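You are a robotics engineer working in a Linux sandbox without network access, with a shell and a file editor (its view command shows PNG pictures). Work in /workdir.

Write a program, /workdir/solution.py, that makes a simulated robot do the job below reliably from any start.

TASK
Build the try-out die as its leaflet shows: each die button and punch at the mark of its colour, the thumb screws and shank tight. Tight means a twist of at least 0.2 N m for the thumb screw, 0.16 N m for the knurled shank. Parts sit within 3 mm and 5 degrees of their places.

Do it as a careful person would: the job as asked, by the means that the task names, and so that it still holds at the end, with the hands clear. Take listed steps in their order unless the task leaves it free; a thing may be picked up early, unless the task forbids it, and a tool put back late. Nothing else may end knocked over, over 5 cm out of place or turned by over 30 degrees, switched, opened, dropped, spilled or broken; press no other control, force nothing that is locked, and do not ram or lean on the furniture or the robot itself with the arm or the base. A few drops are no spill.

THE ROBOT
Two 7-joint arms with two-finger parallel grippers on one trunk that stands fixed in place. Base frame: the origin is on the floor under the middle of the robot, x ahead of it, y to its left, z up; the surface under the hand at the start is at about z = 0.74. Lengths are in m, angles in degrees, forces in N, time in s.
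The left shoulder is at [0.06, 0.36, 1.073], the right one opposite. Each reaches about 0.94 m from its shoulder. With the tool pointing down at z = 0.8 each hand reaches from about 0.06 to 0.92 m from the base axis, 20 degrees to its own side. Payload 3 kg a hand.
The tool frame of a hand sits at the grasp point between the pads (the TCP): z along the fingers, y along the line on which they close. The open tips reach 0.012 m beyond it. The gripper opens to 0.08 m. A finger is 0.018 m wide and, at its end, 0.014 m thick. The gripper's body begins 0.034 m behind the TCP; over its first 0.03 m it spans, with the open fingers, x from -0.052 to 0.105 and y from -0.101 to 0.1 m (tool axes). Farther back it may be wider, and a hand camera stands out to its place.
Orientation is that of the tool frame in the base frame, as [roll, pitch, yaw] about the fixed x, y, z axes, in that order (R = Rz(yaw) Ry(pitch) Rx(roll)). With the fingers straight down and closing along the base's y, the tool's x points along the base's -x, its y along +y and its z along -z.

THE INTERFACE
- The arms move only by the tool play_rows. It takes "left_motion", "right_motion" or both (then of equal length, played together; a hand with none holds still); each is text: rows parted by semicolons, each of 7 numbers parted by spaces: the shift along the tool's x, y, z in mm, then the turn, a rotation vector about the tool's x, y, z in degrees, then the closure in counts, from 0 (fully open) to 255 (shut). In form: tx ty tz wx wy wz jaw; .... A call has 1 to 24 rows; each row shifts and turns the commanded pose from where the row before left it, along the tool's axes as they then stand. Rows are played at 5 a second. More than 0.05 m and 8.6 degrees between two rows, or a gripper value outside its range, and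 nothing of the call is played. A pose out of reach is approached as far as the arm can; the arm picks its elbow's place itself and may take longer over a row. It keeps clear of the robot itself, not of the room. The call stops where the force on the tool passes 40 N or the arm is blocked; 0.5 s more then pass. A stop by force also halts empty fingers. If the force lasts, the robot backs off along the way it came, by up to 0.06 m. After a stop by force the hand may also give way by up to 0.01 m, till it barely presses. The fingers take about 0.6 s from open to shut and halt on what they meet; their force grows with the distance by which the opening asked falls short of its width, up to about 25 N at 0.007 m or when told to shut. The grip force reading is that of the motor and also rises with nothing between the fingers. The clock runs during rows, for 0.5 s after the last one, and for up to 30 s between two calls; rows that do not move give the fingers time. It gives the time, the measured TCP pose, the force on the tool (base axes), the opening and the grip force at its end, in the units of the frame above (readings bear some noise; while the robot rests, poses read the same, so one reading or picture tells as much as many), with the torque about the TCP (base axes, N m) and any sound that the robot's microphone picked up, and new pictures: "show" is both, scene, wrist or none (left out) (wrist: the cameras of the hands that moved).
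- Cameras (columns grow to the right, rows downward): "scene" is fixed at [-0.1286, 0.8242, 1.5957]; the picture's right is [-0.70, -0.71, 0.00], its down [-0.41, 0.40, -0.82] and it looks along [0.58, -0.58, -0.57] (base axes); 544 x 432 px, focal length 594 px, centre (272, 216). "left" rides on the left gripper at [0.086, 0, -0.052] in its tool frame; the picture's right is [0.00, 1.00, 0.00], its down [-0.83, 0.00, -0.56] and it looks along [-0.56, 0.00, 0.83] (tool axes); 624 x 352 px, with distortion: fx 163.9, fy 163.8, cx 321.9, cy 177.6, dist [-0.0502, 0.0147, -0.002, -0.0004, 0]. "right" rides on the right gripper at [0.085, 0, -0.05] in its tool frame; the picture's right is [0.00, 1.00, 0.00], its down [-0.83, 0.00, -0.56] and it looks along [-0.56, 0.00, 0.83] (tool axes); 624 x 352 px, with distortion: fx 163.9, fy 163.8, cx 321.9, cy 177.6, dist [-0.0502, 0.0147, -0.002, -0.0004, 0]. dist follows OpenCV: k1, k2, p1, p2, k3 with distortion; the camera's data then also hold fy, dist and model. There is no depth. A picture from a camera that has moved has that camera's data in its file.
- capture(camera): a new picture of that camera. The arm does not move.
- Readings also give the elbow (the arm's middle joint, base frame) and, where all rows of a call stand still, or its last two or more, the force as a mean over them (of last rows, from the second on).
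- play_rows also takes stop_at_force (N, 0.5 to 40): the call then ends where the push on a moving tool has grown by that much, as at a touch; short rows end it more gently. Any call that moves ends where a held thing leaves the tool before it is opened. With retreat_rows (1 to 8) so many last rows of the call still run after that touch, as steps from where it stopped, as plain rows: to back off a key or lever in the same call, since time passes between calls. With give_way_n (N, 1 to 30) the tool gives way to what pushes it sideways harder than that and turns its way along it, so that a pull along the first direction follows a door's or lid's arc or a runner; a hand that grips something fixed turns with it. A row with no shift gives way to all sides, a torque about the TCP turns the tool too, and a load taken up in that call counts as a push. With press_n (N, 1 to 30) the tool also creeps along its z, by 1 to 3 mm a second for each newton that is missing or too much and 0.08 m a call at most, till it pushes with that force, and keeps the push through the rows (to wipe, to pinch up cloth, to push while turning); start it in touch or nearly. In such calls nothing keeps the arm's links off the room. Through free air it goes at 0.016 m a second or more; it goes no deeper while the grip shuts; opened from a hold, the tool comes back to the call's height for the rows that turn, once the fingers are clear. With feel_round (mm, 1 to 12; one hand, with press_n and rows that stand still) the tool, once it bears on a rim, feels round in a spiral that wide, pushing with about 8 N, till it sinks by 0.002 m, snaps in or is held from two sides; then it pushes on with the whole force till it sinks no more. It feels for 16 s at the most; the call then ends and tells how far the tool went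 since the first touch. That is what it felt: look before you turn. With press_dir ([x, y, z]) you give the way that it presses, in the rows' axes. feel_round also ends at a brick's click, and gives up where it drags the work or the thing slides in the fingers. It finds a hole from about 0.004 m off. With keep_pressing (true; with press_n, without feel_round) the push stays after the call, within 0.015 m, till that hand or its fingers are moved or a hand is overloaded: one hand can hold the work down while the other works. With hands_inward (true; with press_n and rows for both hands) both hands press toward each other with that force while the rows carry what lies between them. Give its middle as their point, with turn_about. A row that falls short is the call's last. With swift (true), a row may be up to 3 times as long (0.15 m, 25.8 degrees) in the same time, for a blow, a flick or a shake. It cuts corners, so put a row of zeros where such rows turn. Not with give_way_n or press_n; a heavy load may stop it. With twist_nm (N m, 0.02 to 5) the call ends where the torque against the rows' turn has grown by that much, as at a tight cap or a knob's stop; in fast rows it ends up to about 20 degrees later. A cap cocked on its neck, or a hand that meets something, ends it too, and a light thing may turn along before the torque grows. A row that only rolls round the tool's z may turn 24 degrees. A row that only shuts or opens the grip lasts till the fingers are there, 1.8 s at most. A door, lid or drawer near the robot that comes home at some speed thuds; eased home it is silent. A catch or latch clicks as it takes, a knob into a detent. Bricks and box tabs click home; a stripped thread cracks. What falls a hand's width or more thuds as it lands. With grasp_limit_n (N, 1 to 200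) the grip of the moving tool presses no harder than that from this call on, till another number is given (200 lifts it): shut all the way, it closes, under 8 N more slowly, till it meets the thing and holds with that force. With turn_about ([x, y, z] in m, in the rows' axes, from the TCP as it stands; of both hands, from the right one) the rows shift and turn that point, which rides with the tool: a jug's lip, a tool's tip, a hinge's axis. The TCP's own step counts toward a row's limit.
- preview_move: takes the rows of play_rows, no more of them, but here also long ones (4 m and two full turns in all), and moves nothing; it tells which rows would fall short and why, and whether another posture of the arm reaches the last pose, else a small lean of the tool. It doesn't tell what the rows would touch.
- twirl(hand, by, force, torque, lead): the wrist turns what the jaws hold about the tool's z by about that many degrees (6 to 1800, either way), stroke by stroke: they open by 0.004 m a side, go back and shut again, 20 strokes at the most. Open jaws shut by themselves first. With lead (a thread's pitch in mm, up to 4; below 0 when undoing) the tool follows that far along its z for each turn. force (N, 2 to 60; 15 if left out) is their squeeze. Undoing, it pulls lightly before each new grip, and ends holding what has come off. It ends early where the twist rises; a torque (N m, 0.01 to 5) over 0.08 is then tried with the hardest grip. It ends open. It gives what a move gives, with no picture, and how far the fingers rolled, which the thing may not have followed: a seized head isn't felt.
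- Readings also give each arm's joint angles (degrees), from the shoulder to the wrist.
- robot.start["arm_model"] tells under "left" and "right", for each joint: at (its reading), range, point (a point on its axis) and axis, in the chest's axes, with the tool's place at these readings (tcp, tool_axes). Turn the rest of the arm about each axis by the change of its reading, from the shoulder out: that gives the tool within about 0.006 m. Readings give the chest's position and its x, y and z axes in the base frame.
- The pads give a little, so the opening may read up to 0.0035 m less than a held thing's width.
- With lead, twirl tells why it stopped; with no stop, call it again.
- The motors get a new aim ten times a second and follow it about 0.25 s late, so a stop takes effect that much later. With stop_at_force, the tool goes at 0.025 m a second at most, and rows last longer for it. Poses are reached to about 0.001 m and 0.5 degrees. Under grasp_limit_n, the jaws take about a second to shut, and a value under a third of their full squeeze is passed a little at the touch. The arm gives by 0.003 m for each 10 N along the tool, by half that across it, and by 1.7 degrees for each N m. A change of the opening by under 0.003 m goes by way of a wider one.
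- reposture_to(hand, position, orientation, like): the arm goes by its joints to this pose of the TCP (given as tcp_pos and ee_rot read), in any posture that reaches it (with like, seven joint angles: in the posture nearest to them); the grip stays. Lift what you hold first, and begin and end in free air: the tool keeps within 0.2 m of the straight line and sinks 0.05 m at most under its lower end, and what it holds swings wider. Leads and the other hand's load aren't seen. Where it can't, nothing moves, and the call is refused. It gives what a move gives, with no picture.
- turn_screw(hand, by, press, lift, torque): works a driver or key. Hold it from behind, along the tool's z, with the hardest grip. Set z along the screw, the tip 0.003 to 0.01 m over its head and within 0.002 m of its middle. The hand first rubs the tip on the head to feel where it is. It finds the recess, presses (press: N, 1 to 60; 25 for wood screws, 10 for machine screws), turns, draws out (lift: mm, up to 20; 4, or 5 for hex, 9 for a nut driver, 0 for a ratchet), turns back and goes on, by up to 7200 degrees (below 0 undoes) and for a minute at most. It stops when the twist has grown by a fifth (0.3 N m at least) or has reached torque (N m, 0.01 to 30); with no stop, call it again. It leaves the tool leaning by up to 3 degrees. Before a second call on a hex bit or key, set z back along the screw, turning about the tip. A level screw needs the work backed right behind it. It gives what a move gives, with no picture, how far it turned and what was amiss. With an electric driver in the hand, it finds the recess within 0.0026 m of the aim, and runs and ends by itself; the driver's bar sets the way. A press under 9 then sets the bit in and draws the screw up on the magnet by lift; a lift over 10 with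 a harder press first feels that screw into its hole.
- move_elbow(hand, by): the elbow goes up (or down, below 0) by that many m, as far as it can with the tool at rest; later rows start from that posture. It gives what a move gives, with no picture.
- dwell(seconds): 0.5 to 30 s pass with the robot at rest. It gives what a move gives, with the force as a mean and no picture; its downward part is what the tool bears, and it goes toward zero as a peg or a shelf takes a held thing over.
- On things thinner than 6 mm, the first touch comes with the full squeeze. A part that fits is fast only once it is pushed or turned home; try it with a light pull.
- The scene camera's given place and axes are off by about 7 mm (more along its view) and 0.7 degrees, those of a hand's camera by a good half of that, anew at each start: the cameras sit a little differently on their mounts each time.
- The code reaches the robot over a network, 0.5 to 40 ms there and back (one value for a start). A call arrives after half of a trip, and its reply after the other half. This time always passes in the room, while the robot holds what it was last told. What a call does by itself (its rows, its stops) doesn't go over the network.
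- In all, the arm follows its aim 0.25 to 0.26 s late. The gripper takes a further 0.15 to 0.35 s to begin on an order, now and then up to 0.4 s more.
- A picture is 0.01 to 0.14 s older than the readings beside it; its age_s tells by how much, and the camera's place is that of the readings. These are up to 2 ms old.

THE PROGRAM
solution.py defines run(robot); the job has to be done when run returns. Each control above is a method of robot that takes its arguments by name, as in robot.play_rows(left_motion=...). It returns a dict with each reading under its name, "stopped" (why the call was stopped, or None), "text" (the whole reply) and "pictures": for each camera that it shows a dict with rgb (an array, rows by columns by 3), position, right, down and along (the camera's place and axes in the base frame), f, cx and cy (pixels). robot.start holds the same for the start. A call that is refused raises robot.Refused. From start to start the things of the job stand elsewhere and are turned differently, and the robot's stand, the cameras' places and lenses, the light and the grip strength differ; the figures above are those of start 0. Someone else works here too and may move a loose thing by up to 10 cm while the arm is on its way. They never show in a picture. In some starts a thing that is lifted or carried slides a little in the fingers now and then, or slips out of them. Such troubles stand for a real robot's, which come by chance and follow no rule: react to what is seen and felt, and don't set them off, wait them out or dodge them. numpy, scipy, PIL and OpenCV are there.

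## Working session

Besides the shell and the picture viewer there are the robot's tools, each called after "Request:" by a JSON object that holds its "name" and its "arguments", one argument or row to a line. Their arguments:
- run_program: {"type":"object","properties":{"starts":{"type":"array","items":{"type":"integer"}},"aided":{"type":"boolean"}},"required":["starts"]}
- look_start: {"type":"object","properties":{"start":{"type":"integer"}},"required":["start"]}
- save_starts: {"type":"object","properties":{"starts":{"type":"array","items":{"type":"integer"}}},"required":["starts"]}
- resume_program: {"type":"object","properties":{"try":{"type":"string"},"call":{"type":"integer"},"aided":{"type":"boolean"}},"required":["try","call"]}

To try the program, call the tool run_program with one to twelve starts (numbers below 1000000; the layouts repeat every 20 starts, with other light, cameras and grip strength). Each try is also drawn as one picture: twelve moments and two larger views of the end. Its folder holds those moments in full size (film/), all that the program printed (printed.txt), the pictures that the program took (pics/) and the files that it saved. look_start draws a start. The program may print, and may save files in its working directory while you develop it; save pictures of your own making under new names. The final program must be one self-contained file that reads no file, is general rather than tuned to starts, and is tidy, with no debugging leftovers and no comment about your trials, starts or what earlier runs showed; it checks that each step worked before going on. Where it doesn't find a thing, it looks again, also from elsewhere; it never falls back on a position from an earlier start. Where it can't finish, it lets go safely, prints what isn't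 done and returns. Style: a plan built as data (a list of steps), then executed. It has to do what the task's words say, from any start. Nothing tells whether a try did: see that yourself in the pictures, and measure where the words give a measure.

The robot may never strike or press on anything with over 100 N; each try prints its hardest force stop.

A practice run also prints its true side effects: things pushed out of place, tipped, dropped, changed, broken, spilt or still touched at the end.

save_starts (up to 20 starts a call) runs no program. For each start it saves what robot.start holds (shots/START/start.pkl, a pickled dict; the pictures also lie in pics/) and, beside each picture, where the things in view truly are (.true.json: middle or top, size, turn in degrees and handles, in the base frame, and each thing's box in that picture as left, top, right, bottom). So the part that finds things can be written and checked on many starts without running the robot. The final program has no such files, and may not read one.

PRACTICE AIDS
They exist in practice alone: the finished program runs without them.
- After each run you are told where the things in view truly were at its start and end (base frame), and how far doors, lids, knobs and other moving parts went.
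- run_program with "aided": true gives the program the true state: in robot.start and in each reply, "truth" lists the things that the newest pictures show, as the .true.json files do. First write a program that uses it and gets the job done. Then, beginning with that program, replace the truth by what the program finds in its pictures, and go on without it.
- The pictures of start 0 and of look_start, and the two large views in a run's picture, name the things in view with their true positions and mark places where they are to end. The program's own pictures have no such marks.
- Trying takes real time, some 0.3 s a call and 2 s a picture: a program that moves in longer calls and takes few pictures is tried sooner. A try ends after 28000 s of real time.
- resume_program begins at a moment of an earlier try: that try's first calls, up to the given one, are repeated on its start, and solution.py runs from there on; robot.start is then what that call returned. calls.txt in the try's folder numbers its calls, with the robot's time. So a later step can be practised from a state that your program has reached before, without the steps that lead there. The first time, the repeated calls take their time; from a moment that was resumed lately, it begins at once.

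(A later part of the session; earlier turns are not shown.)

```bash
cd /workdir; cut -c1-220 runs/014_start35/log.txt | grep -n '' | sed -n '1,400p' | awk '/fit/{f=1} f' | head -90
```

```text
60: 128.3  PRINT fit the gold die button: the left hand finds no clear way
61: 128.3  recover
62: 141.5    . play_ l 10 [598.9 335.9 869.6] F [0.2, -0.6, -0.2] w 79.8 [-37.  22.  38. 129. -23.  36. -26.] !! left joints allow a turn about the tool's z of: [210.0, -160.0]
63: 143.3    . play_ r 5 [ 359.8 -396.1 1092.4] F [0.0, -0.3, 0.2] w 79.7 [ -9. -47.   2. 156.   1.  71.  -8.] !! right joints allow a turn about the tool's z of: [180.0, -260.0]
64: 145.6  . play_ l 8 [500.8 237.9 800.5] F [0.4, 0.0, 0.1] w 79.8 [-22.  22.  32. 143. -34.  21.  -5.] !! left joints allow a turn about the tool's z of: [230.0, -190.0]
65: 146.6  . view 21
66: 149.5  . play_ l 10 [635.1 300.6 831. ] F [0.3, -0.6, -0.2] w 79.8 [-28.  32.  34. 120. -29.  37. -20.] !! left joints allow a turn about the tool's z of: [210.0, -190.0]
67: 150.5  . view 22
68: 150.5  find_parts missing ['black die button', 'black punch'] (3.9s)
69: 150.5  plan_transfer gold die button [536.3 301.3 741.1] y-8.4 t0.0 err [0.3 0.3 1.1] trueT 0 left cost 2.2 lean 0 hold [-0.  0. 19.] y180.0 t180.0 out [ 0.  0. 30.] (3.0s)
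70: 150.5  take gold die button
71: 163.2    . play_ l 24 [535.6 301.  790. ] F [0.1, 0.3, -0.4] w 79.8 [ -49.   36.   49.  136.  -56.   32. -127.] !! left joints allow a turn about the tool's z of: [90.0, -330.0]
72: 164.2    . view 23
73: 166.1    . play_ l 1 [535.6 301.2 790.1] F [0.0, 0.9, 0.5] w 30.2 [ -49.   36.   49.  136.  -56.   32. -127.] !! left joints allow a turn about the tool's z of: [90.0, -330.0]
74: 166.8    . play_ l 1 stop_=10 [536.4 301.8 789.9] F [-0.3, -0.9, 0.7] w 30.2 !! left joints allow a turn about the tool's z of: [90.0, -330.0]
75: 167.5    . play_ l 1 stop_=10 [536.5 301.9 791. ] F [0.2, -0.6, 0.0] w 30.2 !! left joints allow a turn about the tool's z of: [90.0, -330.0]
76: 168.2    . play_ l 1 stop_=10 [536.3 300.3 789.7] F [-0.3, -0.1, -0.6] w 30.2 !! left joints allow a turn about the tool's z of: [90.0, -330.0]
77: 168.9    . play_ l 1 stop_=10 [535.5 301.2 790.9] F [0.2, -0.2, 0.4] w 30.2 !! left joints allow a turn about the tool's z of: [90.0, -330.0]
78: 171.0    . play_ l 8 stop_=8 [536.5 300.8 760.5] F [-0.3, 0.9, 0.4] w 30.2 !! left joints allow a turn about the tool's z of: [90.0, -330.0]
79: 171.7    . play_ l 1 stop_=10 [536.2 301.7 760.8] F [0.7, 1.0, 0.3] w 30.2 !! left joints allow a turn about the tool's z of: [90.0, -330.0]
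80: 172.4    . play_ l 1 stop_=10 [536.2 301.3 759.8] F [0.3, 0.1, 0.5] w 30.2 !! left joints allow a turn about the tool's z of: [90.0, -330.0]
81: 173.1    . play_ l 1 stop_=10 [536.2 301.3 759.9] F [0.0, 0.6, 0.0] w 30.2 !! left joints allow a turn about the tool's z of: [90.0, -330.0]
82: 173.8    . play_ l 1 stop_=10 [536.2 301.7 760.6] F [-0.6, -0.3, -0.4] w 30.2 !! left joints allow a turn about the tool's z of: [90.0, -330.0]
83: 174.9    . play_ l 1 [536.2 301.6 760.6] F [-0.8, -0.2, 0.4] w 15.1 [ -45.   39.   44.  134.  -60.   30. -125.] !! left joints allow a turn about the tool's z of: [90.0, -330.0]
84: 177.0    . play_ l 8 [536.6 300.8 790.1] F [0.8, -0.5, -0.7] w 15.1 [ -49.   36.   49.  136.  -55.   32. -128.] !! left joints allow a turn about the tool's z of: [90.0, -330.0]
85: 177.0  insert gold die button
86: 180.1    . play_ l 23 [567.1 176.3 831.7] F [-0.2, 0.2, -0.3] w 0.0 [ -37.   39.   55.  126.  -50.   42. -130.] !! left joints allow a turn about the tool's z of: [90.0, -320.0] heard: thud stopped in row 11 (left hand)
87: 180.1  PRINT fit the gold die button: the gold die button slipped out of the fingers
88: 180.1  recover
89: 180.1    let_go
90: 181.2      . play_ l 1 [567.  177.3 832.1] F [0.5, -1.0, 0.1] w 9.7 [ -37.   39.   55.  126.  -50.   42. -130.] !! left joints allow a turn about the tool's z of: [90.0, -320.0]
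91: 183.8      . play_ l 9 [566.1 178.2 902. ] F [-0.3, -0.3, -0.3] w 9.7 [ -45.   32.   66.  127.  -41.   48. -136.] !! left joints allow a turn about the tool's z of: [80.0, -280.0]
92: 186.2  . play_ l 1 [566.1 178.  901.9] F [0.5, 0.1, 0.2] w 79.9 [ -45.   32.   66.  127.  -41.   48. -136.] !! left joints allow a turn about the tool's z of: [80.0, -280.0]
93: 187.9  . play_ l 6 [497.6 175.8 809.8] F [-0.1, 0.2, -0.2] w 79.9 [ -37.   33.   54.  138.  -54.   33. -120.] !! left joints allow a turn about the tool's z of: [100.0, -320.0]
94: 188.9  . view 24
95: 190.9  . play_ l 6 [471.7 151.3 810.3] F [-0.5, 0.9, -0.4] w 79.9 [ -40.   36.   59.  139.  -59.   36. -142.] !! left joints allow a turn about the tool's z of: [70.0, -350.0]
96: 191.9  . view 25
97: 191.9  find_parts missing ['gold die button', 'black die button', 'black punch'] (1.7s)
98: 191.9  overview
99: 199.3    . play_ l 24 [553.  105.5 896. ] F [-0.1, 0.2, -0.4] w 79.9 [-11.  24.  41. 119. -24.  52.  -6.] !! left joints allow a turn about the tool's z of: [220.0, -130.0]
100: 202.0    . play_ l 11 [593.9  83.5 895.5] F [-0.3, 0.0, -0.2] w 79.9 [  2.  25.  26. 116. -16.  43.  63.] !! left joints allow a turn about the tool's z of: [300.0, -60.0]
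101: 203.0    . view 26
102: 205.5    . play_ l 9 [596.3 211.1 896.3] F [0.2, 0.5, 0.4] w 79.9 [-19.  20.  35. 125. -18.  40.   3.] !! left joints allow a turn about the tool's z of: [240.0, -120.0]
103: 206.5    . view 27
104: 209.7    . play_ l 12 [594.8 483.4 894.5] F [0.8, -0.4, 0.5] w 79.9 [-35.  16.  21. 127.  -9.  38.  18.] !! left joints allow a turn about the tool's z of: [260.0, -110.0]
105: 210.7    . view 28
106: 214.8    . play_ l 17 [730.  436.9 915.2] F [-0.4, 0.2, 1.0] w 79.9 [-38.  38.  37.  96. -27.  55. -80.] !! left joints allow a turn about the tool's z of: [140.0, -220.0]
107: 215.8    . view 29
108: 218.0    . play_ l 7 [730.3 291.1 916.6] F [0.1, -0.3, 0.3] w 79.9 [-27.  38.  39.  96. -29.  55. -67.] !! left joints allow a turn about the tool's z of: [150.0, -230.0]
109: 219.0    . view 30
110: 221.3    . play_ l 7 [730.6 146.4 916.5] F [0.7, -0.1, 0.1] w 79.9 [-12.  44.  38.  88. -30.  59. -56.] !! left joints allow a turn about the tool's z of: [160.0, -190.0]
111: 222.3    . view 31
112: 224.6    . play_ l 7 [730.4   1.8 916.2] F [-0.4, -0.3, 0.1] w 79.9 [  6.  54.  36.  67. -31.  68. -48.] !! left joints allow a turn about the tool's z of: [170.0, -180.0]
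113: 225.6    . view 32
114: 230.7    . play_ l 21 [ 362.5  397.2 1073.2] F [0.4, 1.3, -0.2] w 79.9 [-32. -50.  22. 158.  18.  70. -23.] !! left joints allow a turn about the tool's z of: [260.0, -180.0]
115: 233.8    . play_ r 13 [ 593.5 -521.   899.9] F [0.7, 0.0, 0.0] w 79.7 [-10.  16.  -7. 126.   3.  39. -44.] !! right joints allow a turn about the tool's z of: [200.0, -170.0]
116: 234.8    . view 33
117: 237.4    . play_ r 9 [ 591.  -319.2  899.1] F [0.0, 0.8, -0.2] w 79.7 [  4.  12.   0. 131.  -0.  37. -21.] !! right joints allow a turn about the tool's z of: [180.0, -230.0]
118: 238.4    . view 34
119: 241.0    . play_ r 9 [ 593.2 -190.5  900.2] F [-0.6, 0.3, 0.1] w 79.7 [ 19.  16.  -1. 125.   1.  39.  42.] !! right joints allow a turn about the tool's z of: [80.0, -290.0]
120: 242.0    . view 35
121: 246.2    . play_ r 17 [725.2  28.8 919.6] F [-0.7, -0.5, 0.0] w 79.7 [ 19.  53.  18.  62. -15.  68. -53.] !! right joints allow a turn about the tool's z of: [190.0, -160.0]
122: 247.2    . view 36
123: 249.6    . play_ r 7 [ 725.4 -116.3  918.9] F [-0.6, 0.2, -1.0] w 79.7 [  6.  39.  18.  87. -14.  57. -63.] !! right joints allow a turn about the tool's z of: [200.0, -160.0]
124: 250.6    . view 37
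125: 252.8    . play_ r 7 [ 726.9 -262.1  919.1] F [0.1, -0.1, -0.5] w 79.7 [ -6.  32.  17.  97. -11.  52. -75.] !! right joints allow a turn about the tool's z of: [230.0, -150.0]
126: 253.8    . view 38
127: 256.0    . play_ r 7 [ 724.6 -406.8  920.2] F [0.1, -0.6, 0.0] w 79.7 [-17.  31.  15.  99. -10.  51. -88.] !! right joints allow a turn about the tool's z of: [240.0, -140.0]
128: 257.0    . view 39
129: 257.0  find_die die shoe [601.8  -6.7 740. ] y130.0 t0.0 err [-0.2  0.3 -0.5] trueT 0 (1.7s)
130: 257.0  find_parts missing ['gold die button'] (17.0s)
131: 257.0  PRINT fit the gold die button: no gold die button is to be seen
132: 257.0  recover
133: 277.9    . play_ l 5 [ 362.4  397.4 1093.4] F [0.8, -0.2, 0.1] w 79.9 [-32. -50.  21. 156.  17.  73. -23.] !! left joints allow a turn about the tool's z of: [260.0, -180.0]
134: 277.9  overview
135: 282.1    . play_ r 16 [ 359.9 -394.7 1070.8] F [0.2, -0.4, -0.1] w 79.7 [-21. -48.  13. 159.  10.  68. -16.] !! right joints allow a turn about the tool's z of: [180.0, -260.0]
136: 286.1    . play_ l 17 [591.9  83.4 894.2] F [0.2, 0.0, -0.4] w 79.9 [-18.  32.  48. 114. -33.  48.  74.] !! left joints allow a turn about the tool's z of: [300.0, -60.0]
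137: 287.1    . view 40
138: 289.8    . play_ l 9 [597.1 211.  896.3] F [0.8, -0.8, -0.1] w 79.9 [-43.  32.  60. 123. -38.  47.  17.] !! left joints allow a turn about the tool's z of: [240.0, -120.0]
139: 290.8    . view 41
140: 294.0    . play_ l 12 [593.5 485.1 896.7] F [0.5, 0.6, 0.6] w 79.9 [-64.  23.  51. 126. -28.  42.  31.] !! left joints allow a turn about the tool's z of: [260.0, -100.0]
141: 295.0    . view 42
142: 299.4    . play_ l 17 [730.5 436.4 917.1] F [-0.8, -0.3, -0.2] w 79.9 [-54.  51.  60.  94. -49.  64. -69.] !! left joints allow a turn about the tool's z of: [140.0, -210.0]
143: 300.4    . view 43
144: 302.6    . play_ l 7 [728.9 291.6 916.7] F [0.0, 0.3, 0.5] w 79.9 [-42.  52.  61.  95. -49.  65. -57.] !! left joints allow a turn about the tool's z of: [160.0, -190.0]
145: 303.6    . view 44
146: 305.9    . play_ l 7 [729.3 145.6 915.5] F [-0.2, 0.1, -0.6] w 79.9 [-25.  55.  59.  86. -49.  68. -47.] !! left joints allow a turn about the tool's z of: [160.0, -180.0]
147: 306.9    . view 45
148: 309.2    . play_ l 7 [729.6   2.1 916.3] F [-0.2, -0.7, 0.6] w 79.9 [ -3.  63.  55.  65. -49.  74. -42.] !! left joints allow a turn about the tool's z of: [170.0, -170.0]
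149: 310.2    . view 46
```

```bash
cd /workdir; cat /tmp/p1.txt | tail -n +19; cat /tmp/tra.txt; cat dev/label.py dev/load.py dev/train.py; ls dev data | head -120; cat dev/gt.py | head -60
```

```text
19908 0.204 82 94 94 84 63 81 94 89 92 82 72 end 91.3
35936 0.191 77 94 94 82 77 76 90 92 90 78 74 end 93.1
48491 0.158 82 95 95 85 85 87 93 93 93 79 76 end 94.2
exec(open('/workdir/dev/dims.py').read().split("def prim")[0])
def cls(k):
    n=k.name
    for i,w in ((1,'bench'),(2,'tray'),(2,'board'),(3,'shoe'),(4,'guide'),(5,'punch plate'),(6,'top plate'),(7,'gold'),(7,'brass'),(8,'spring'),(9,'black'),(9,'shank'),(10,'silver'),(10,'screw')):
        if w in n: return i
    return 0
def labels(v,B,unsure=()):
    "class + 16*end + 32*bore; 15 = ignore"
    rays=v.camera.rays@v.pose[:3,:3].T.astype('f');eye=v.eye;depth=np.full(len(rays),np.inf,'f');lab=np.zeros(len(rays),'uint8')
    for b in B:
        d=b.hit(eye,rays);m=d<depth
        if not m.any(): continue
        depth[m]=d[m];c=np.full(m.sum(),cls(b.kind),'uint8')
        if b.kind.is_round:
            L=apply(inverse(b.pose),eye+rays[m]*d[m,None]);end=(np.abs(L[:,2]-b.shape.high[2])<5e-5)|(np.abs(L[:,2])<5e-5);c+=(16*end).astype('uint8')
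            for x,y,z0,z1,r in b.shape.holes: c+=(32*(end&(norm(L[:,:2])<r)&(L[:,2]<z1+1e-4))).astype('uint8')
        if b.kind is LEAFLET_STAND: c[apply(inverse(b.pose),eye+rays[m]*d[m,None])[:,0]>.002]=15
        lab[m]=c
    for b in unsure: lab[b.hit(eye,rays,.006)<depth]=15
    lab[v.fingers.hit(eye,rays,2.5*MM)<depth-.004]=15;lab[v.fingers.hit(eye,rays,0)<depth]=15;lab[v.fingers.hit(eye,rays,-2.5*MM)<depth]=0
    lab[rays@v.tool[:3,2]<.33]=15
    return lab.reshape(v.rgb.shape[:2])
PAL=np.array([(90,90,90),(140,120,100),(60,120,60),(160,60,20),(190,190,150),(60,20,60),(0,100,255),(0,200,230),(0,0,200),(0,0,0),(255,255,255)]+[(255,0,255)]*5,'uint8')
def pack(v): return np.clip(v.rgb*.8+.5,0,255).astype('uint8')
if __name__=='__main__':
  for n in map(int,sys.argv[1:]):
    views,B=gt(n);arms=load(n)[0]
    for a in arms.values():
        w=[v for v in views if hasattr(v,'d') and v.d['arm']==a.name]
        if w: a.camera.mount=w[0].camera.mount;views.append(a.first_view)
    np.save(f'data/s{n}.npy',np.array([np.dstack([pack(v),labels(v,B)]) for v in views]))
import glob,pickle,sys,time
for f in sorted(glob.glob('/workdir/src/*.py')): exec(compile(open(f).read(),f,'exec'))
np.set_printoptions(precision=2,suppress=True,linewidth=200)
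class Fake: pass
View.rgb=property(lambda v:120*v.light**(1/2.2))
def load(n,run='01[23]',only=None):
    D=pickle.load(open(glob.glob(f'/workdir/runs/{run}_start{n}/data.pkl')[0],'rb'));r=Fake();r.start=D['start'];arms={k:Arm(r,k) for k in('left','right')};views=[]
    for v in D['views']:
        if only and v['tag']!=only: continue
        p=dict(v['pic']);p['rgb']=cv2.imdecode(p['rgb'],1);w=View(p,arms[v['arm']].camera,v['tool'],v['width']);w.d=v;views.append(w)
    truth=[]
    for v in D['views']:
        for t in v['truth'] or []:
            if not any(norm(np.subtract(t['centre'],s['centre']))<.003 and s['name']==t['name'] for s in truth): truth.append(t)
    return arms,views,truth
def overlay(v,bodies,sc=2,about=None,half=40,others=()):
    im=np.clip(v.rgb[...,::-1],0,255).astype('uint8');im=cv2.resize(im,None,fx=sc,fy=sc,interpolation=cv2.INTER_CUBIC)
    for b in bodies:
        X=match_edges(v,b,[*bodies,*others],2)[0]
        for u in (v.project(X)+0.5)*sc-0.5: cv2.circle(im,(int(round(u[0])),int(round(u[1]))),1 if sc>1 else 0,(255,0,255),-1)
    if about is not None:
        u=np.clip(v.project(about),half,(624-half,352-half)).astype(int);im=im[(u[1]-half)*sc:(u[1]+half)*sc,(u[0]-half)*sc:(u[0]+half)*sc]
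    else: im=im[:250*sc]
    return im[::-1,::-1]
def grid(ims,cols):
    while len(ims)%cols: ims.append(ims[0]*0)
    return np.vstack([np.hstack(ims[i:i+cols]) for i in range(0,len(ims),cols)])
def pr(p): return '%s y%.1f t%.1f'%((p[:3,3]*1000).round(1),heading(p[:,1])-90,angle_between(p[:3,2],UP))
def mesh(x,y,z): return np.stack(np.meshgrid(x,y,z,indexing='ij'),-1)
import numpy as np,cv2,glob,sys,time,pickle,os
from scipy.linalg.blas import sgemm
cv2.setNumThreads(0)
def acc(a,b,c): sgemm(1.,b.T,a.T,1.,c.T,overwrite_c=1)
class Net:
    def __init__(s,C,share):
        r=np.random.default_rng(0);s.down=[1,2,3,3,3] if share else [1,2,3,7,8];s.up=[6,5,4,4] if share else [6,5,4,9]
        s.W=[(r.normal(size=(9,3 if i==0 else C,C))*np.sqrt((2 if i not in(4,5,6,9) else 1)/(9*(3 if i==0 else C)))).astype('f') for i in range(7 if share else 10)]+[(r.normal(size=(C,13))*.1).astype('f')]
        s.b=[np.zeros(w.shape[-1],'f') for w in s.W]
    def conv(s,x,i):
        N,H,W,C=x.shape;p=np.zeros((N,H+2,W+2,C),'f');p[:,1:-1,1:-1]=x;p=p.reshape(-1,C);w=s.W[i];O=w.shape[-1];m=len(p)-2*(W+3)
        y=np.empty((len(p),O),'f');y[:]=s.b[i];off=[a*(W+2)+b for a in range(3) for b in range(3)]
        for a in range(0,m,4096):
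            e=min(m,a+4096)
            for k,o in enumerate(off): acc(p[o+a:o+e],w[k],y[a:e])
        y=np.maximum(y.reshape(N,H+2,W+2,O)[:,:H,:W],0)
        def back(g):
            G=np.zeros((N,H+2,W+2,O),'f');np.multiply(g,y>0,out=G[:,:H,:W]);G=G.reshape(-1,O);s.gb[i]+=np.ones(len(G),'f')@G;d=np.zeros_like(p);wt=np.ascontiguousarray(w.transpose(0,2,1))
            for a in range(0,m,4096):
                e=min(m,a+4096)
                for k,o in enumerate(off):
                    s.gW[i][k]+=p[o+a:o+e].T@G[a:e]
                    if i: acc(G[a:e],wt[k],d[o+a:o+e])
            return d.reshape(N,H+2,W+2,C)[:,1:-1,1:-1]
        return y,back
    def level(s,x,l):
        a,b1=s.conv(x,s.down[l])
        if l==4: return a,b1
        c,b2=s.level(pool(a)*.25,l+1);y,b3=s.conv(a+up(c),s.up[l])
        def back(g):
            g=b3(g);return b1(g+up(b2(pool(g))*.25))
        return y,back
    def __call__(s,x):
        a,b1=s.conv(x,0);h,b2=s.level(a,0);hf=h.reshape(-1,h.shape[-1])
        def back(g):
            s.gW=[np.zeros_like(w) for w in s.W];s.gb=[np.zeros_like(w) for w in s.b]
            s.gW[-1]+=(g@hf).T;s.gb[-1]+=g.sum(1);b1(b2((g.T@s.W[-1].T).reshape(h.shape)))
        return s.W[-1].T@hf.T+s.b[-1][:,None],back
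def pool(a): a=a[:,::2]+a[:,1::2];return a[:,:,::2]+a[:,:,1::2]
def up(a): return a.repeat(2,2).repeat(2,1)
MIX=np.array([[1/3,4,0],[1/3,-4,-4],[1/3,0,4]],'f')
def feats(rgb): return np.log((rgb+10)/100).astype('f')@MIX
def index(files):
    D=[np.load(f,mmap_mode='r') for f in files];S=[]
    for k,(f,d) in enumerate(zip(files,D)):
        g=f[:-4]+'.idx'
        if not os.path.exists(g) or os.path.getmtime(g)<os.path.getmtime(f):
            s=[]
            for i,im in enumerate(d):
                c=im[...,3]&15
                for j in range(3,11):
                    n,_,st,ce=cv2.connectedComponentsWithStats((c==j).astype('uint8'))
                    s+=[(i,*ce[q],j,st[q,4]) for q in range(1,n) if st[q,4]>25]
            pickle.dump(s,open(g,'wb'))
        S+=[(k,*r) for r in pickle.load(open(g,'rb'))]
    S=np.array(S);p=np.array([0,0,0,.6,1,.8,.3,.6,.5,1.2,2])[S[:,4].astype(int)]*np.minimum(S[:,5],500)**.6
    return D,S,np.cumsum(p)/p.sum()
def batch(I,r,n,Z=64,aug=True):
    D,S,P=I;X=[];Y=[]
    for _ in range(n):
        k,i,x,y,c,area=S[np.searchsorted(P,r.random())];j=24+np.sqrt(area)/2*(c<7)
        if r.random()<.2: x,y=r.uniform(0,624),r.uniform(0,260)
        z=int(Z*np.exp(r.uniform(-.25,.2))) if aug and r.random()<.3 else Z
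        x=int(np.clip(x+r.uniform(-j,j)-z/2,0,624-z));y=int(np.clip(y+r.uniform(-j,j)-z/2,0,352-z))
        a=np.array(D[int(k)][int(i),y:y+z,x:x+z]);im=a[...,:3].astype('f')/.8;l=a[...,3]
        if z!=Z: im=np.maximum(cv2.resize(im,(Z,Z),interpolation=cv2.INTER_CUBIC),0);l=cv2.resize(l,(Z,Z),interpolation=cv2.INTER_NEAREST_EXACT)
        if aug:
            if r.random()<.25: im=cv2.GaussianBlur(im,(0,0),r.uniform(.3,.8))
            m=im.mean(-1,keepdims=True);im=np.maximum(m+(im-m)*np.float32(np.exp(r.normal()*.08)),0)
            im=120*(im/120)**np.float32(np.exp(r.normal()*.06))*np.exp(r.normal()*.13+r.normal(size=3)*.012).astype('f')
            if r.random()<.3: im=np.maximum(im+r.standard_normal(im.shape,'f')*np.float32(r.uniform(0,2.5)),0)
            if r.random()<.5: im,l=im[:,::-1],l[:,::-1]
            if r.random()<.5: q=r.integers(4);im,l=np.rot90(im,q),np.rot90(l,q)
        X.append(im);Y.append(l)
    return feats(np.array(X)),np.array(Y).ravel()
CW=np.array([.25,1,1,1,1,1,1,1.5,1.5,1.7,1.7,0,0,0,0,0],'f')
def loss(z,y):
    c=y&15;w=CW[c];c=np.minimum(c,10);p=np.exp(z[:11]-z[:11].max(0));p/=p.sum(0);i=np.arange(len(c));L=-(w*np.log(p[c,i]+1e-9)).mean()
    p[c,i]-=1;g=np.zeros_like(z);g[:11]=p*w;m=np.flatnonzero((c>=7)&(w>0));q=1/(1+np.exp(-np.clip(z[11:,m],-20,20)));t=np.array([y[m]&16>0,y[m]&32>0]);g[11:,m]=q-t
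    return L,g/len(c)
def evaluate(net,I):
    r=np.random.default_rng(1);M=np.zeros((16,11));E=[]
    for _ in range(60):
        x,y=batch(I,r,8,aug=False);z=net(x)[0];np.add.at(M,(y&15,z[:11].argmax(0)),1);m=((y&15)>=7)&((y&15)<15);E+=list((z[11,m]>0)==(y[m]&16>0))
    M=M[:11];return ' '.join('%.0f'%v for v in 100*np.diag(M)/(M.sum(0)+M.sum(1)-np.diag(M)+1))+' end %.1f'%(100*np.mean(E))
if __name__=='__main__':
    name,C,share,secs,lr=sys.argv[1],int(sys.argv[2]),int(sys.argv[3]),float(sys.argv[4]),float(sys.argv[5]);net=Net(C,share)
    if len(sys.argv)>6: net.W,net.b=pickle.load(open(sys.argv[6],'rb'))
    F=sorted(glob.glob('/workdir/data/*.npy'));val=F[3::10];T=index([f for f in F if f not in val or os.environ.get('ALL')]);V=index(val);r=np.random.default_rng(int(time.time()))
    P=net.W+net.b;m=[0*p for p in P];v=[0*p for p in P];t0=time.time();it=0;Ls=[];nxt=.25
    while (u:=(time.time()-t0)/secs)<1:
        x,y=batch(T,r,8);z,back=net(x);L,g=loss(z,y);back(g);it+=1;Ls.append(L);a=lr*min(1,it/200)*min(1,(1.003-u)*1.5);G=net.gW+net.gb
        k=min(1,1/np.sqrt(sum(float((g*g).sum()) for g in G)))
        for p,g,mm,vv in zip(P,G,m,v):
            g=g*k;mm+=.1*(g-mm);vv+=.005*(g*g-vv);p-=a*(mm/(np.sqrt(vv/(1-.995**it))+1e-8)+.02*p*(p.ndim>1))
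        if u>nxt: nxt+=.25;print(it,'%.3f'%np.mean(Ls[-500:]),evaluate(net,V),flush=True);pickle.dump((net.W,net.b),open(f'/workdir/data/{name}.net','wb'))
    print(it,'%.3f'%np.mean(Ls[-500:]),evaluate(net,V));pickle.dump((net.W,net.b),open(f'/workdir/data/{name}.net','wb'))
data:
a.net
b.net
s0.idx
s0.npy
s1.idx
s1.npy
s10.idx
s10.npy
s12.idx
s12.npy
s13.idx
s13.npy
s14.idx
s14.npy
s15.idx
s15.npy
s16.idx
s16.npy
s17.idx
s17.npy
s18.idx
s18.npy
s19.idx
s19.npy
s2.idx
s2.npy
s3.idx
s3.npy
s4.idx
s4.npy
s5.idx
s5.npy
s6.idx
s6.npy
s7.idx
s7.npy
s8.idx
s8.npy
s9.idx
s9.npy

dev:
arm0.py
ba.py
ba2.py
c1.py
c2.py
c3.py
c4.py
d1.py
dims.py
e1.py
e2.py
e3.py
e4.py
e5.py
e6.py
e7.py
e8.py
e9.py
ed.py
exp_common.py
export.py
gt.py
label.py
lib0.py
load.py
logtail.py
m1.py
m2.py
m3.py
m4.py
m5.py
meas.py
mk.sh
mont.py
p1.py
shank.py
summ.py
t1.py
t2.py
t3.py
t4.py
t5.py
t6.py
t7.py
t8.py
t9.py
train.py
v0.py
# ground-truth bodies + best calibration for the static data sets
exec(open('/workdir/dev/t7.py').read().split("def resting")[0])
KINDS={k.name:k for k in PARTS+[SHOE]}
def edge_score(b,views,others):
    s=0
    for v in views:
        _,_,o,c=match_edges(v,b,others,2);s+=np.sum(c*np.exp(-o**2/1.0))-.3*len(o)
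    return s
def body_of(t,views,others,score=None):
    k=KINDS[t['name']]
    def mk(a):
        R=turn('z',a)@turn('y',t['tilt'])@turn('z',t['yaw']-a)
        mid=k.shape.middle*(1,1,0)+(0,0,t['size'][2]/2)
        return Body(k,shifted(R,t['centre']-apply(R,mid)))
    if t['tilt']<1.5 or t['tilt']>178.5: return mk(0)
    near=sorted(views,key=lambda v:norm(v.eye-t['centre']))[:10]
    f=lambda a:(score or edge_score)(mk(a),near,others)
    a=max(range(0,360,10),key=f);return mk(max(range(a-8,a+9,2),key=f))
if __name__=='__main__':
  for n in map(int,sys.argv[1:]):
    arms,views,truth,B=setup(n);m0=[a.camera.mount for a in arms.values()]
    parts=[body_of(t,views,B) for t in truth if t['name']!='die shoe']
    align([([b],freedom(5,5,yaw=3)) for b in B[2:]]+[([b],freedom(.1,.1,.1,*([.5]*3 if b.tilt>1 else [0,0,.3]))) for b in parts],views,[B[1]],(2,2,1.5,1.5,1.5,1.5),[a.camera for a in arms.values()])
    print(n,len(parts),*[(step_between(np.eye(4),inverse(m)@a.camera.mount)*np.r_[[1000]*3,[57.3]*3]).round(1) for m,a in zip(m0,arms.values())],flush=True)
    pickle.dump(([a.camera.mount for a in arms.values()],[b.pose for b in B],[(b.kind.name,b.pose) for b in parts]),open(f'view/gt{n}.pkl','wb'))
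```

```bash
cd /workdir; sed -e 's/!! \(left\|right\) joints allow[^]]*\]//' runs/014_start20/log.txt | cut -c1-200 | grep -n '' | grep -B4 -A3 'force\|blocked\|thud' | head -90
```

```text
57: 134.2  find_die die shoe [585.1 -70.  740. ] y100.0 t0.0 err [ 0.1 -0.  -0.5] trueT 0 (0.1s)
58: 135.7  . play_ r 1 [569.9   4.9 873.1] F [-0.3, 0.0, 0.1] w 29.6 [ 12.  31.  25. 109. -18.  44.  62.] 
59: 138.6  . play_ r 12 stop_=10 [571.2   4.9 825.6] F [-0.8, -0.2, 0.0] w 29.6 
60: 139.7  . play_ r 1 [570.9   5.1 825.7] F [-2.3, 2.9, 0.5] w 12.1 [ 13.  36.  23. 109. -22.  39.  65.] 
61: 141.2  . play_ r 7 [575.5  11.7 825.5] F [-1.3, -1.0, 1.6] w 12.1 [ 14.  38.  23. 107. -22.  40.  65.]  stops so far: 1, the hardest at 40 N stopped in row 5 (right hand): the force on the tool passe
62: 142.1  . play_ r 1 [575.6  11.7 825.6] F [0.4, 0.3, -0.1] w 29.9 [ 14.  38.  23. 107. -22.  40.  65.]  stops so far: 1, the hardest at 40 N
63: 144.2  . play_ r 8 [575.8  12.4 885.4] F [-0.8, 0.0, 0.3] w 29.9 [ 12.  31.  25. 107. -18.  46.  63.]  stops so far: 1, the hardest at 40 N
64: 145.7  . play_ r 1 [575.7  12.4 885.3] F [0.6, -0.1, -0.2] w 79.8 [ 12.  31.  25. 107. -18.  46.  63.]  stops so far: 1, the hardest at 40 N
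--
88: 188.1  . play_ l 17 [560.   30.6 874.3] F [-0.4, -0.1, -1.1] w 79.6 [ -4.  30.  38. 116. -27.  42.  -8.]  stops so far: 1, the hardest at 40 N
89: 189.1  . view 25
90: 189.1  find_die die shoe [571.  -44.8 740. ] y98.2 t0.0 err [-6.  -1.8 -0.5] trueT 0 (0.1s)
91: 190.8  . play_ l 1 [559.9  30.4 874.1] F [-0.4, -0.5, -0.5] w 29.8 [ -4.  30.  38. 116. -27.  42.  -8.]  stops so far: 1, the hardest at 40 N
92: 192.7  . play_ l 12 stop_=10 [560.6  31.4 855.5] F [1.3, 0.6, 0.5] w 29.9  stops so far: 1, the hardest at 40 N stopped in row 7 (left hand): the force on the tool changed by as much as was asked; th
93: 193.8  . play_ l 1 [559.6  30.8 856. ] F [0.2, 0.7, 1.5] w 0.0 [ -2.  32.  36. 116. -29.  41.  -7.]  stops so far: 1, the hardest at 40 N
94: 195.4  . play_ l 5 [572.7  38.2 856.3] F [-1.2, -0.8, 2.0] w 0.0 [ -3.  33.  36. 114. -29.  42.  -9.]  stops so far: 1, the hardest at 40 N
95: 196.5  . play_ l 1 [572.6  38.5 855.3] F [-0.2, -0.4, -0.4] w 30.4 [ -3.  33.  36. 114. -29.  42.  -9.]  stops so far: 1, the hardest at 40 N
--
132: 261.1    . play_ r 13 [557.9 -71.  801.2] F [0.6, 0.0, -0.3] w 14.7 [ 16.  31.  13. 121. -14.  30. -83.]  stops so far: 1, the hardest at 40 N
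133: 262.1      . view 32
134: 262.1    check_load gold die button [557.3 -70.5 781.7] y122.5 t0.1 err [0.4 0.5 0.7] trueT 0 hold [-0.8  0.2 19.6] y180.0 t179.8 (0.3s)
135: 262.1    find_die die shoe [577.8 -73.7 740. ] y112.5 t0.0 err [  1.8 -30.7  -0.5] trueT 0 (0.2s)
136: 265.2    . play_ r 9 [578.9 -96.8 809.4] F [-1.4, 0.7, 1.0] w 14.7 [  11.   31.   16.  119.  -16.   32. -104.]  stops so far: 2, the hardest at 40 N stopped in row 9 (right hand): the force on the to
137: 265.2  PRINT fit the gold die button: stopped in row 9 (right hand): the force on the tool passed its limit at 40 N (the readings are from after the stop); the commanded pose is now the measured one
138: 265.2  recover
139: 267.1    . play_ l 5 [ 361.3  396.1 1092.5] F [-0.5, 1.0, -0.9] w 79.9 [-45. -55.  31. 155.  26.  77. -32.]  stops so far: 2, the hardest at 40 N
140: 267.1    put_down
--
176: 325.5    . play_ l 1 [528.  244.  760.2] F [-0.8, 0.2, 0.2] w 14.8 [-113.  -41.  135.  133.   62.   31.  -32.]  stops so far: 2, the hardest at 40 N
177: 327.8    . play_ l 9 [527.6 245.1 789.3] F [0.8, -0.5, -0.2] w 14.8 [-109.  -37.  130.  135.   58.   33.  -29.]  stops so far: 2, the hardest at 40 N
178: 327.8  insert gold die button
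179: 333.8    . play_ l 24 [546.   25.5 901.4] F [0.3, 1.4, -0.1] w 14.8 [-106.  -23.  137.  126.   81.   37. -172.]  stops so far: 2, the hardest at 40 N
180: 337.9    . play_ l 17 [580.1 -96.9 818.6] F [-4.5, 2.2, 2.6] w 14.8 [-108.  -52.  142.   91.   40.   50. -199.]  stops so far: 3, the hardest at 50 N stopped in row 17 (left hand): the force on the t
181: 337.9  PRINT fit the gold die button: stopped in row 17 (left hand): the force on the tool passed its limit at 50 N (the readings are from after the stop); the commanded pose is now the measured one
182: 337.9  recover
183: 337.9    put_down
184: 343.8      . play_ l 24 [547.  110.7 920.1] F [0.9, -0.3, -0.2] w 14.8 [ -91.  -20.  128.  136.   82.    6. -122.]  stops so far: 3, the hardest at 50 N
--
223: 410.2    . play_ l 1 [527.4 245.  760.4] F [-0.4, -0.5, 0.1] w 14.8 [-110.  -43.  132.  133.   65.   34.  -20.]  stops so far: 3, the hardest at 50 N
224: 412.5    . play_ l 9 [526.9 245.1 790.3] F [-0.1, 0.5, 0.0] w 14.8 [-106.  -39.  127.  135.   61.   36.  -17.]  stops so far: 3, the hardest at 50 N
225: 412.5  insert gold die button
226: 418.5    . play_ l 24 [545.6  45.5 901.9] F [-0.7, 0.9, -0.7] w 14.8 [-108.  -21.  138.  129.   85.   35. -163.]  stops so far: 3, the hardest at 50 N
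227: 422.5    . play_ l 19 [579.5 -96.7 831. ] F [-0.6, 0.8, -0.5] w 14.8 [-107.  -51.  142.   91.   38.   52. -197.]  stops so far: 4, the hardest at 50 N stopped in row 18 (left hand): the force on the 
228: 422.5  PRINT fit the gold die button: stopped in row 18 (left hand): the force on the tool passed its limit at 40 N (the readings are from after the stop); the commanded pose is now the measured one
229: 422.5  recover
230: 422.5    put_down
231: 428.2      . play_ l 24 [546.6 122.5 892.6] F [0.6, 0.6, -0.3] w 14.8 [ -96.  -23.  131.  136.   87.   10. -111.]  stops so far: 4, the hardest at 50 N
```

```bash
cd /workdir; kill 3091; cat > dev/lg.sh <<'E'
# usage: lg.sh run start from to [q]   (q: hide motion lines)
f=/workdir/runs/$1_start$2/log.txt
sed -e 's/\(left\|right\) joints allow[^]]*\]//; s/stops so far: [0-9]*, the hardest at [0-9]* N//; s/!! *$//; s/the force on the tool//; s/(the readings.*//; s/; the commanded.*//; s/  */ /g; s/\. / /g' $f | awk -v a=$3 -v b=$4 '$1>=a && $1<=b' | { if [ -n "$5" ]; then grep -v ' view [0-9]' | grep -v 'play_[^!]*$'; else cat; fi; } | cut -c1-190
E
sh dev/lg.sh 014 20 60 262 | grep -v 'stop_=10 .*w 30'
```

```text
 60.4  view 14
 62.6  play_ r 7 [ 724.3 -450.8 918 ] F [-0.3, 0.0, -0.5] w 80.0 [ -8 31 0 98 -0 51 -98.] 
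 63.6  view 15
 63.6 find_parts missing [] (17.6s)
 63.6 plan_drag (array([0.08, 0 , 0 ]), array([-0.07, 0.12, 0 ])) (0.6s)
 92.5  play_ r 16 [ 359.1 -394.4 1073.1] F [0.1, -0.6, 0.4] w 80.0 [-10 -47 3 159 2 68 -9.] 
 97.9  play_ l 23 [ 639.8 -105.2 875.6] F [-0.2, 0.4, 0.1] w 79.9 [ 25 50 20 75 -18 58 77.] 
 98.9  view 16
 98.9 find_die die shoe [ 613.3 -175.2 740 ] y69.1 t0.0 err [ 0.3 -0.2 -0.5] trueT 0 (0.1s)
 100.8  play_ l 1 [ 639.7 -105.2 876 ] F [0.4, -0.5, 0.5] w 30.0 [ 25 50 20 75 -18 58 77.] 
 105.0  play_ l 1 [ 640.7 -104 824.2] F [-2.5, 4.7, 1.6] w 12.0 [ 24 55 20 74 -20 54 78.] 
 110.3  play_ l 24 [575.6 3.9 825.1] F [6.2, -13.9, -0.5] w 12.1 [ 15 36 20 109 -19 38 76.] 
 111.0  play_ l 1 [574.3 6.4 825.1] F [3.9, -11.1, 0.5] w 12.0 [ 15 35 20 110 -19 38 76.] 
 112.6  play_ l 1 [574.3 6.3 825.1] F [-0.3, -0.4, -0.7] w 29.8 [ 15 35 20 110 -19 38 76.] 
 114.9  play_ l 9 [574.4 11.4 884.5] F [-1.2, 0.9, -0.5] w 29.8 [ 13 28 23 111 -15 44 74.] 
 116.4  play_ l 1 [574.5 11.4 884.4] F [-1.1, 0.2, -0.6] w 79.8 [ 13 28 23 111 -15 44 74.] 
 118.2  play_ l 6 [614.6 -46.9 860.6] F [0.2, -0.5, 0.1] w 79.8 [ 17 41 23 94 -20 49 63.] 
 119.2  view 17
 121.4  play_ l 6 [610.6 -99.5 860.5] F [-0.7, -0.4, 1.4] w 79.8 [ 27 45 17 84 -15 52 93.] 
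 122.4  view 18
 122.4 find_die die shoe [584.9 -69.6 740 ] y100.1 t0.0 err [-0.1 0.4 -0.5] trueT 0 (0.4s)
 122.4 plan_drag (array([0.08, 0 , 0 ]), array([0.01, 0.03, 0 ])) (0.5s)
 128.7  play_ l 22 [ 359.2 394.2 1072 ] F [-0.1, 0.5, 0.1] w 79.8 [ -4 -47 -3 159 -2 67 -4.] 
 133.2  play_ r 19 [569.8 5.2 872.7] F [0.2, -0.2, 0.0] w 80.0 [ 12 31 25 109 -18 44 62.] 
 134.2  view 19
 134.2 find_die die shoe [585.1 -70 740 ] y100.0 t0.0 err [ 0.1 -0 -0.5] trueT 0 (0.1s)
 135.7  play_ r 1 [569.9 4.9 873.1] F [-0.3, 0.0, 0.1] w 29.6 [ 12 31 25 109 -18 44 62.] 
 138.6  play_ r 12 stop_=10 [571.2 4.9 825.6] F [-0.8, -0.2, 0.0] w 29.6 
 139.7  play_ r 1 [570.9 5.1 825.7] F [-2.3, 2.9, 0.5] w 12.1 [ 13 36 23 109 -22 39 65.] 
 141.2  play_ r 7 [575.5 11.7 825.5] F [-1.3, -1.0, 1.6] w 12.1 [ 14 38 23 107 -22 40 65.] !! stopped in row 5 (right hand): passed its limit at 40 N 
 142.1  play_ r 1 [575.6 11.7 825.6] F [0.4, 0.3, -0.1] w 29.9 [ 14 38 23 107 -22 40 65.] 
 144.2  play_ r 8 [575.8 12.4 885.4] F [-0.8, 0.0, 0.3] w 29.9 [ 12 31 25 107 -18 46 63.] 
 145.7  play_ r 1 [575.7 12.4 885.3] F [0.6, -0.1, -0.2] w 79.8 [ 12 31 25 107 -18 46 63.] 
 147.7  play_ r 7 [655.5 -81 859.4] F [0.1, -0.1, 0.3] w 79.8 [ 5 36 22 102 -18 45 51.] 
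 148.7  view 20
 151.1  play_ r 8 [685.3 -88.8 860.5] F [-0.2, 0.3, -0.2] w 79.8 [ 12 39 14 96 -12 47 90.] 
 152.1  view 21
 152.1 find_die die shoe [586.3 -63.7 740 ] y98.0 t0.0 err [ 0.3 0.3 -0.5] trueT 0 (0.2s)
 152.1 plan_drag (array([-0.08, -0 , -0 ]), array([-0.01, 0.03, 0 ])) (0.6s)
 157.6  play_ r 19 [ 359.8 -394.8 1073.4] F [-0.1, 0.9, -0.4] w 79.8 [ -6 -46 -0 159 0 68 -6.] 
 162.8  play_ l 23 [ 596.5 -137.3 874.5] F [0.3, -0.1, 0.5] w 79.8 [ 29 47 19 79 -17 56 82.] 
 163.8  view 22
 163.8 find_die die shoe [586.5 -62.9 740 ] y98.1 t0.0 err [ 0.5 1.1 -0.5] trueT 0 (0.1s)
 165.7  play_ l 1 [ 596.7 -137.2 874.6] F [-0.2, -1.2, 0.3] w 29.9 [ 29 47 19 79 -17 56 82.] 
 168.6  play_ l 12 stop_=10 [ 597.2 -139.2 822.9] F [0.8, -0.5, 0.0] w 29.9 
 169.9  play_ l 1 [ 597 -138.8 823.3] F [-1.5, 1.7, 0.1] w 12.0 [ 30 52 18 79 -18 52 82.] 
 172.1  play_ l 8 [ 581.4 -119 823.4] F [1.8, -12.4, -0.7] w 11.9 [ 27 48 20 87 -19 48 83.] 
 173.6  play_ l 1 [ 581.4 -119.1 823.5] F [-0.2, 0.1, -0.2] w 30.0 [ 27 48 19 87 -19 48 83.] 
 175.7  play_ l 8 [ 583.5 -113.7 883.8] F [0.2, -0.4, -0.9] w 30.0 [ 26 42 21 88 -17 53 81.] 
 177.2  play_ l 1 [ 583.4 -113.8 883.7] F [0.2, 0.2, 0.0] w 79.6 [ 26 42 21 88 -17 53 81.] 
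 179.0  play_ l 6 [631 -6.9 859.6] F [0.0, 0.5, -0.1] w 79.6 [ 16 39 19 96 -16 47 72.] 
 180.0  view 23
 182.0  play_ l 6 [640.9 -61.9 861.9] F [-0.3, 0.1, 0.4] w 79.6 [ 26 44 12 85 -11 52 102.] 
 183.0  view 24
 183.0 find_die die shoe [570.6 -44 740 ] y98.3 t0.0 err [-6.4 -1 -0.5] trueT 0 (0.2s)
 183.0 plan_drag (array([0.08, 0 , 0 ]), array([0.01, 0.01, 0 ])) (0.6s)
 188.1  play_ l 17 [560 30.6 874.3] F [-0.4, -0.1, -1.1] w 79.6 [ -4 30 38 116 -27 42 -8.] 
 189.1  view 25
 189.1 find_die die shoe [571 -44.8 740 ] y98.2 t0.0 err [-6 -1.8 -0.5] trueT 0 (0.1s)
 190.8  play_ l 1 [559.9 30.4 874.1] F [-0.4, -0.5, -0.5] w 29.8 [ -4 30 38 116 -27 42 -8.] 
 192.7  play_ l 12 stop_=10 [560.6 31.4 855.5] F [1.3, 0.6, 0.5] w 29.9 !! stopped in row 7 (left hand): changed by as much as was asked
 193.8  play_ l 1 [559.6 30.8 856 ] F [0.2, 0.7, 1.5] w 0.0 [ -2 32 36 116 -29 41 -7.] 
 195.4  play_ l 5 [572.7 38.2 856.3] F [-1.2, -0.8, 2.0] w 0.0 [ -3 33 36 114 -29 42 -9.] 
 196.5  play_ l 1 [572.6 38.5 855.3] F [-0.2, -0.4, -0.4] w 30.4 [ -3 33 36 114 -29 42 -9.] 
 198.8  play_ l 9 [572.5 38.2 915.6] F [0.1, 0.3, -0.4] w 30.4 [ -6 27 40 114 -23 48 -12.] 
 200.3  play_ l 1 [572.6 38.2 915.7] F [0.3, -0.1, 0.8] w 79.9 [ -6 27 40 114 -23 48 -12.] 
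 202.5  play_ l 8 [ 600.6 -105.3 861 ] F [-0.2, -0.3, -1.5] w 79.9 [ 14 50 35 85 -32 56 -18.] 
 203.5  view 26
 205.5  play_ l 6 [646.3 -73.2 858.2] F [-0.1, 0.8, 0.1] w 79.9 [ 8 55 40 79 -37 60 -50.] 
 206.5  view 27
 206.5 find_die die shoe [582.8 -37.6 740 ] y97.8 t0.0 err [ 6.8 5.4 -0.5] trueT 0 (0.2s)
 210.6  play_ l 15 [510.5 178.4 800.5] F [0.2, 0.0, 0.0] w 79.9 [-24 29 41 136 -42 28 -53.] 
 211.6  view 28
 213.6  play_ l 6 [465.5 205.7 801.1] F [-0.4, 0.4, -0.1] w 79.9 [-22 20 36 147 -37 20 -28.] 
 214.6  view 29
 214.6 find_parts missing [] (3.3s)
 214.6 plan_transfer gold die button [528.1 244.9 741.6] y1.8 t0.0 err [ 0.1 -0.1 1.6] trueT 0 right cost 1.9 lean 0 hold [-0 0 19.] y180.0 t180.0 out [ 0 0 30.] (4.9s)
 214.6 take gold die button
 228.1  play_ l 21 [ 360.5 396.7 1073.2] F [-0.1, 0.8, -0.7] w 79.9 [-44 -55 33 157 27 74 -32.] 
 233.7  play_ r 24 [525.8 223.8 799.2] F [0.0, -0.6, 0.2] w 79.8 [ 36 58 22 72 -23 54 -114.] 
 234.7  play_ r 2 [531.5 244.5 789.3] F [0.7, -0.1, 1.1] w 79.8 [ 38 64 22 63 -24 57 -120.] 
 235.8  view 30
 237.6  play_ r 1 [531.2 244.5 789 ] F [-0.6, -0.3, -0.5] w 29.8 [ 38 64 22 63 -24 57 -120.] 
 238.3  play_ r 1 stop_=10 [527.4 245.1 790.1] F [-0.1, 0.3, -0.1] w 29.8 
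 239.0  play_ r 1 stop_=10 [527.6 245.2 790.2] F [-0.5, -0.5, -0.6] w 29.8 
 239.7  play_ r 1 stop_=10 [528.2 244.3 790.1] F [0.1, -1.0, -0.4] w 29.8 
 240.4  play_ r 1 stop_=10 [528.5 244.4 791 ] F [0.5, 0.2, 0.6] w 29.8 
 242.6  play_ r 8 stop_=8 [528 246.1 760.6] F [-0.6, 0.7, -0.5] w 29.8 
 243.3  play_ r 1 stop_=10 [528.1 244.7 759.8] F [-0.5, -0.3, -0.3] w 29.8 
 244.0  play_ r 1 stop_=10 [528.2 244.6 760.7] F [-0.3, 0.5, 0.4] w 29.8 
 244.7  play_ r 1 stop_=10 [527.8 244.3 759.5] F [-0.3, 0.1, 0.2] w 29.8 
 245.4  play_ r 1 stop_=10 [529 245 759.9] F [0.5, 0.0, 0.1] w 29.8 
 246.6  play_ r 1 [529 245.5 760.1] F [-0.9, 0.3, 0.1] w 14.7 [ 39 68 22 61 -24 55 -120.] 
 248.7  play_ r 8 [527.2 245.3 790.9] F [-0.1, -0.3, -0.1] w 14.7 [ 38 64 22 64 -24 57 -119.] 
 248.7 insert gold die button
 254.6  play_ r 24 [586.4 -65.3 874.2] F [0.3, -0.3, -1.0] w 14.7 [ 25 25 4 116 -2 39 -37.] 
 256.1  play_ r 5 [585.8 -63.9 800.1] F [0.0, -0.1, -0.9] w 14.7 [ 26 34 4 115 -4 32 -36.] 
 257.1  view 31
 257.1 check_load gold die button [586 -63.2 780.6] y68.0 t0.2 err [-0 -0.2 0.6] trueT 0 hold [-0.8 0.1 19.5] y180.0 t179.8 (0.3s)
 257.1 find_die die shoe [555.2 -46.1 740 ] y92.9 t0.0 err [-20.8 -3.1 -0.5] trueT 0 (0.2s)
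 261.1  play_ r 13 [557.9 -71 801.2] F [0.6, 0.0, -0.3] w 14.7 [ 16 31 13 121 -14 30 -83.] 
```

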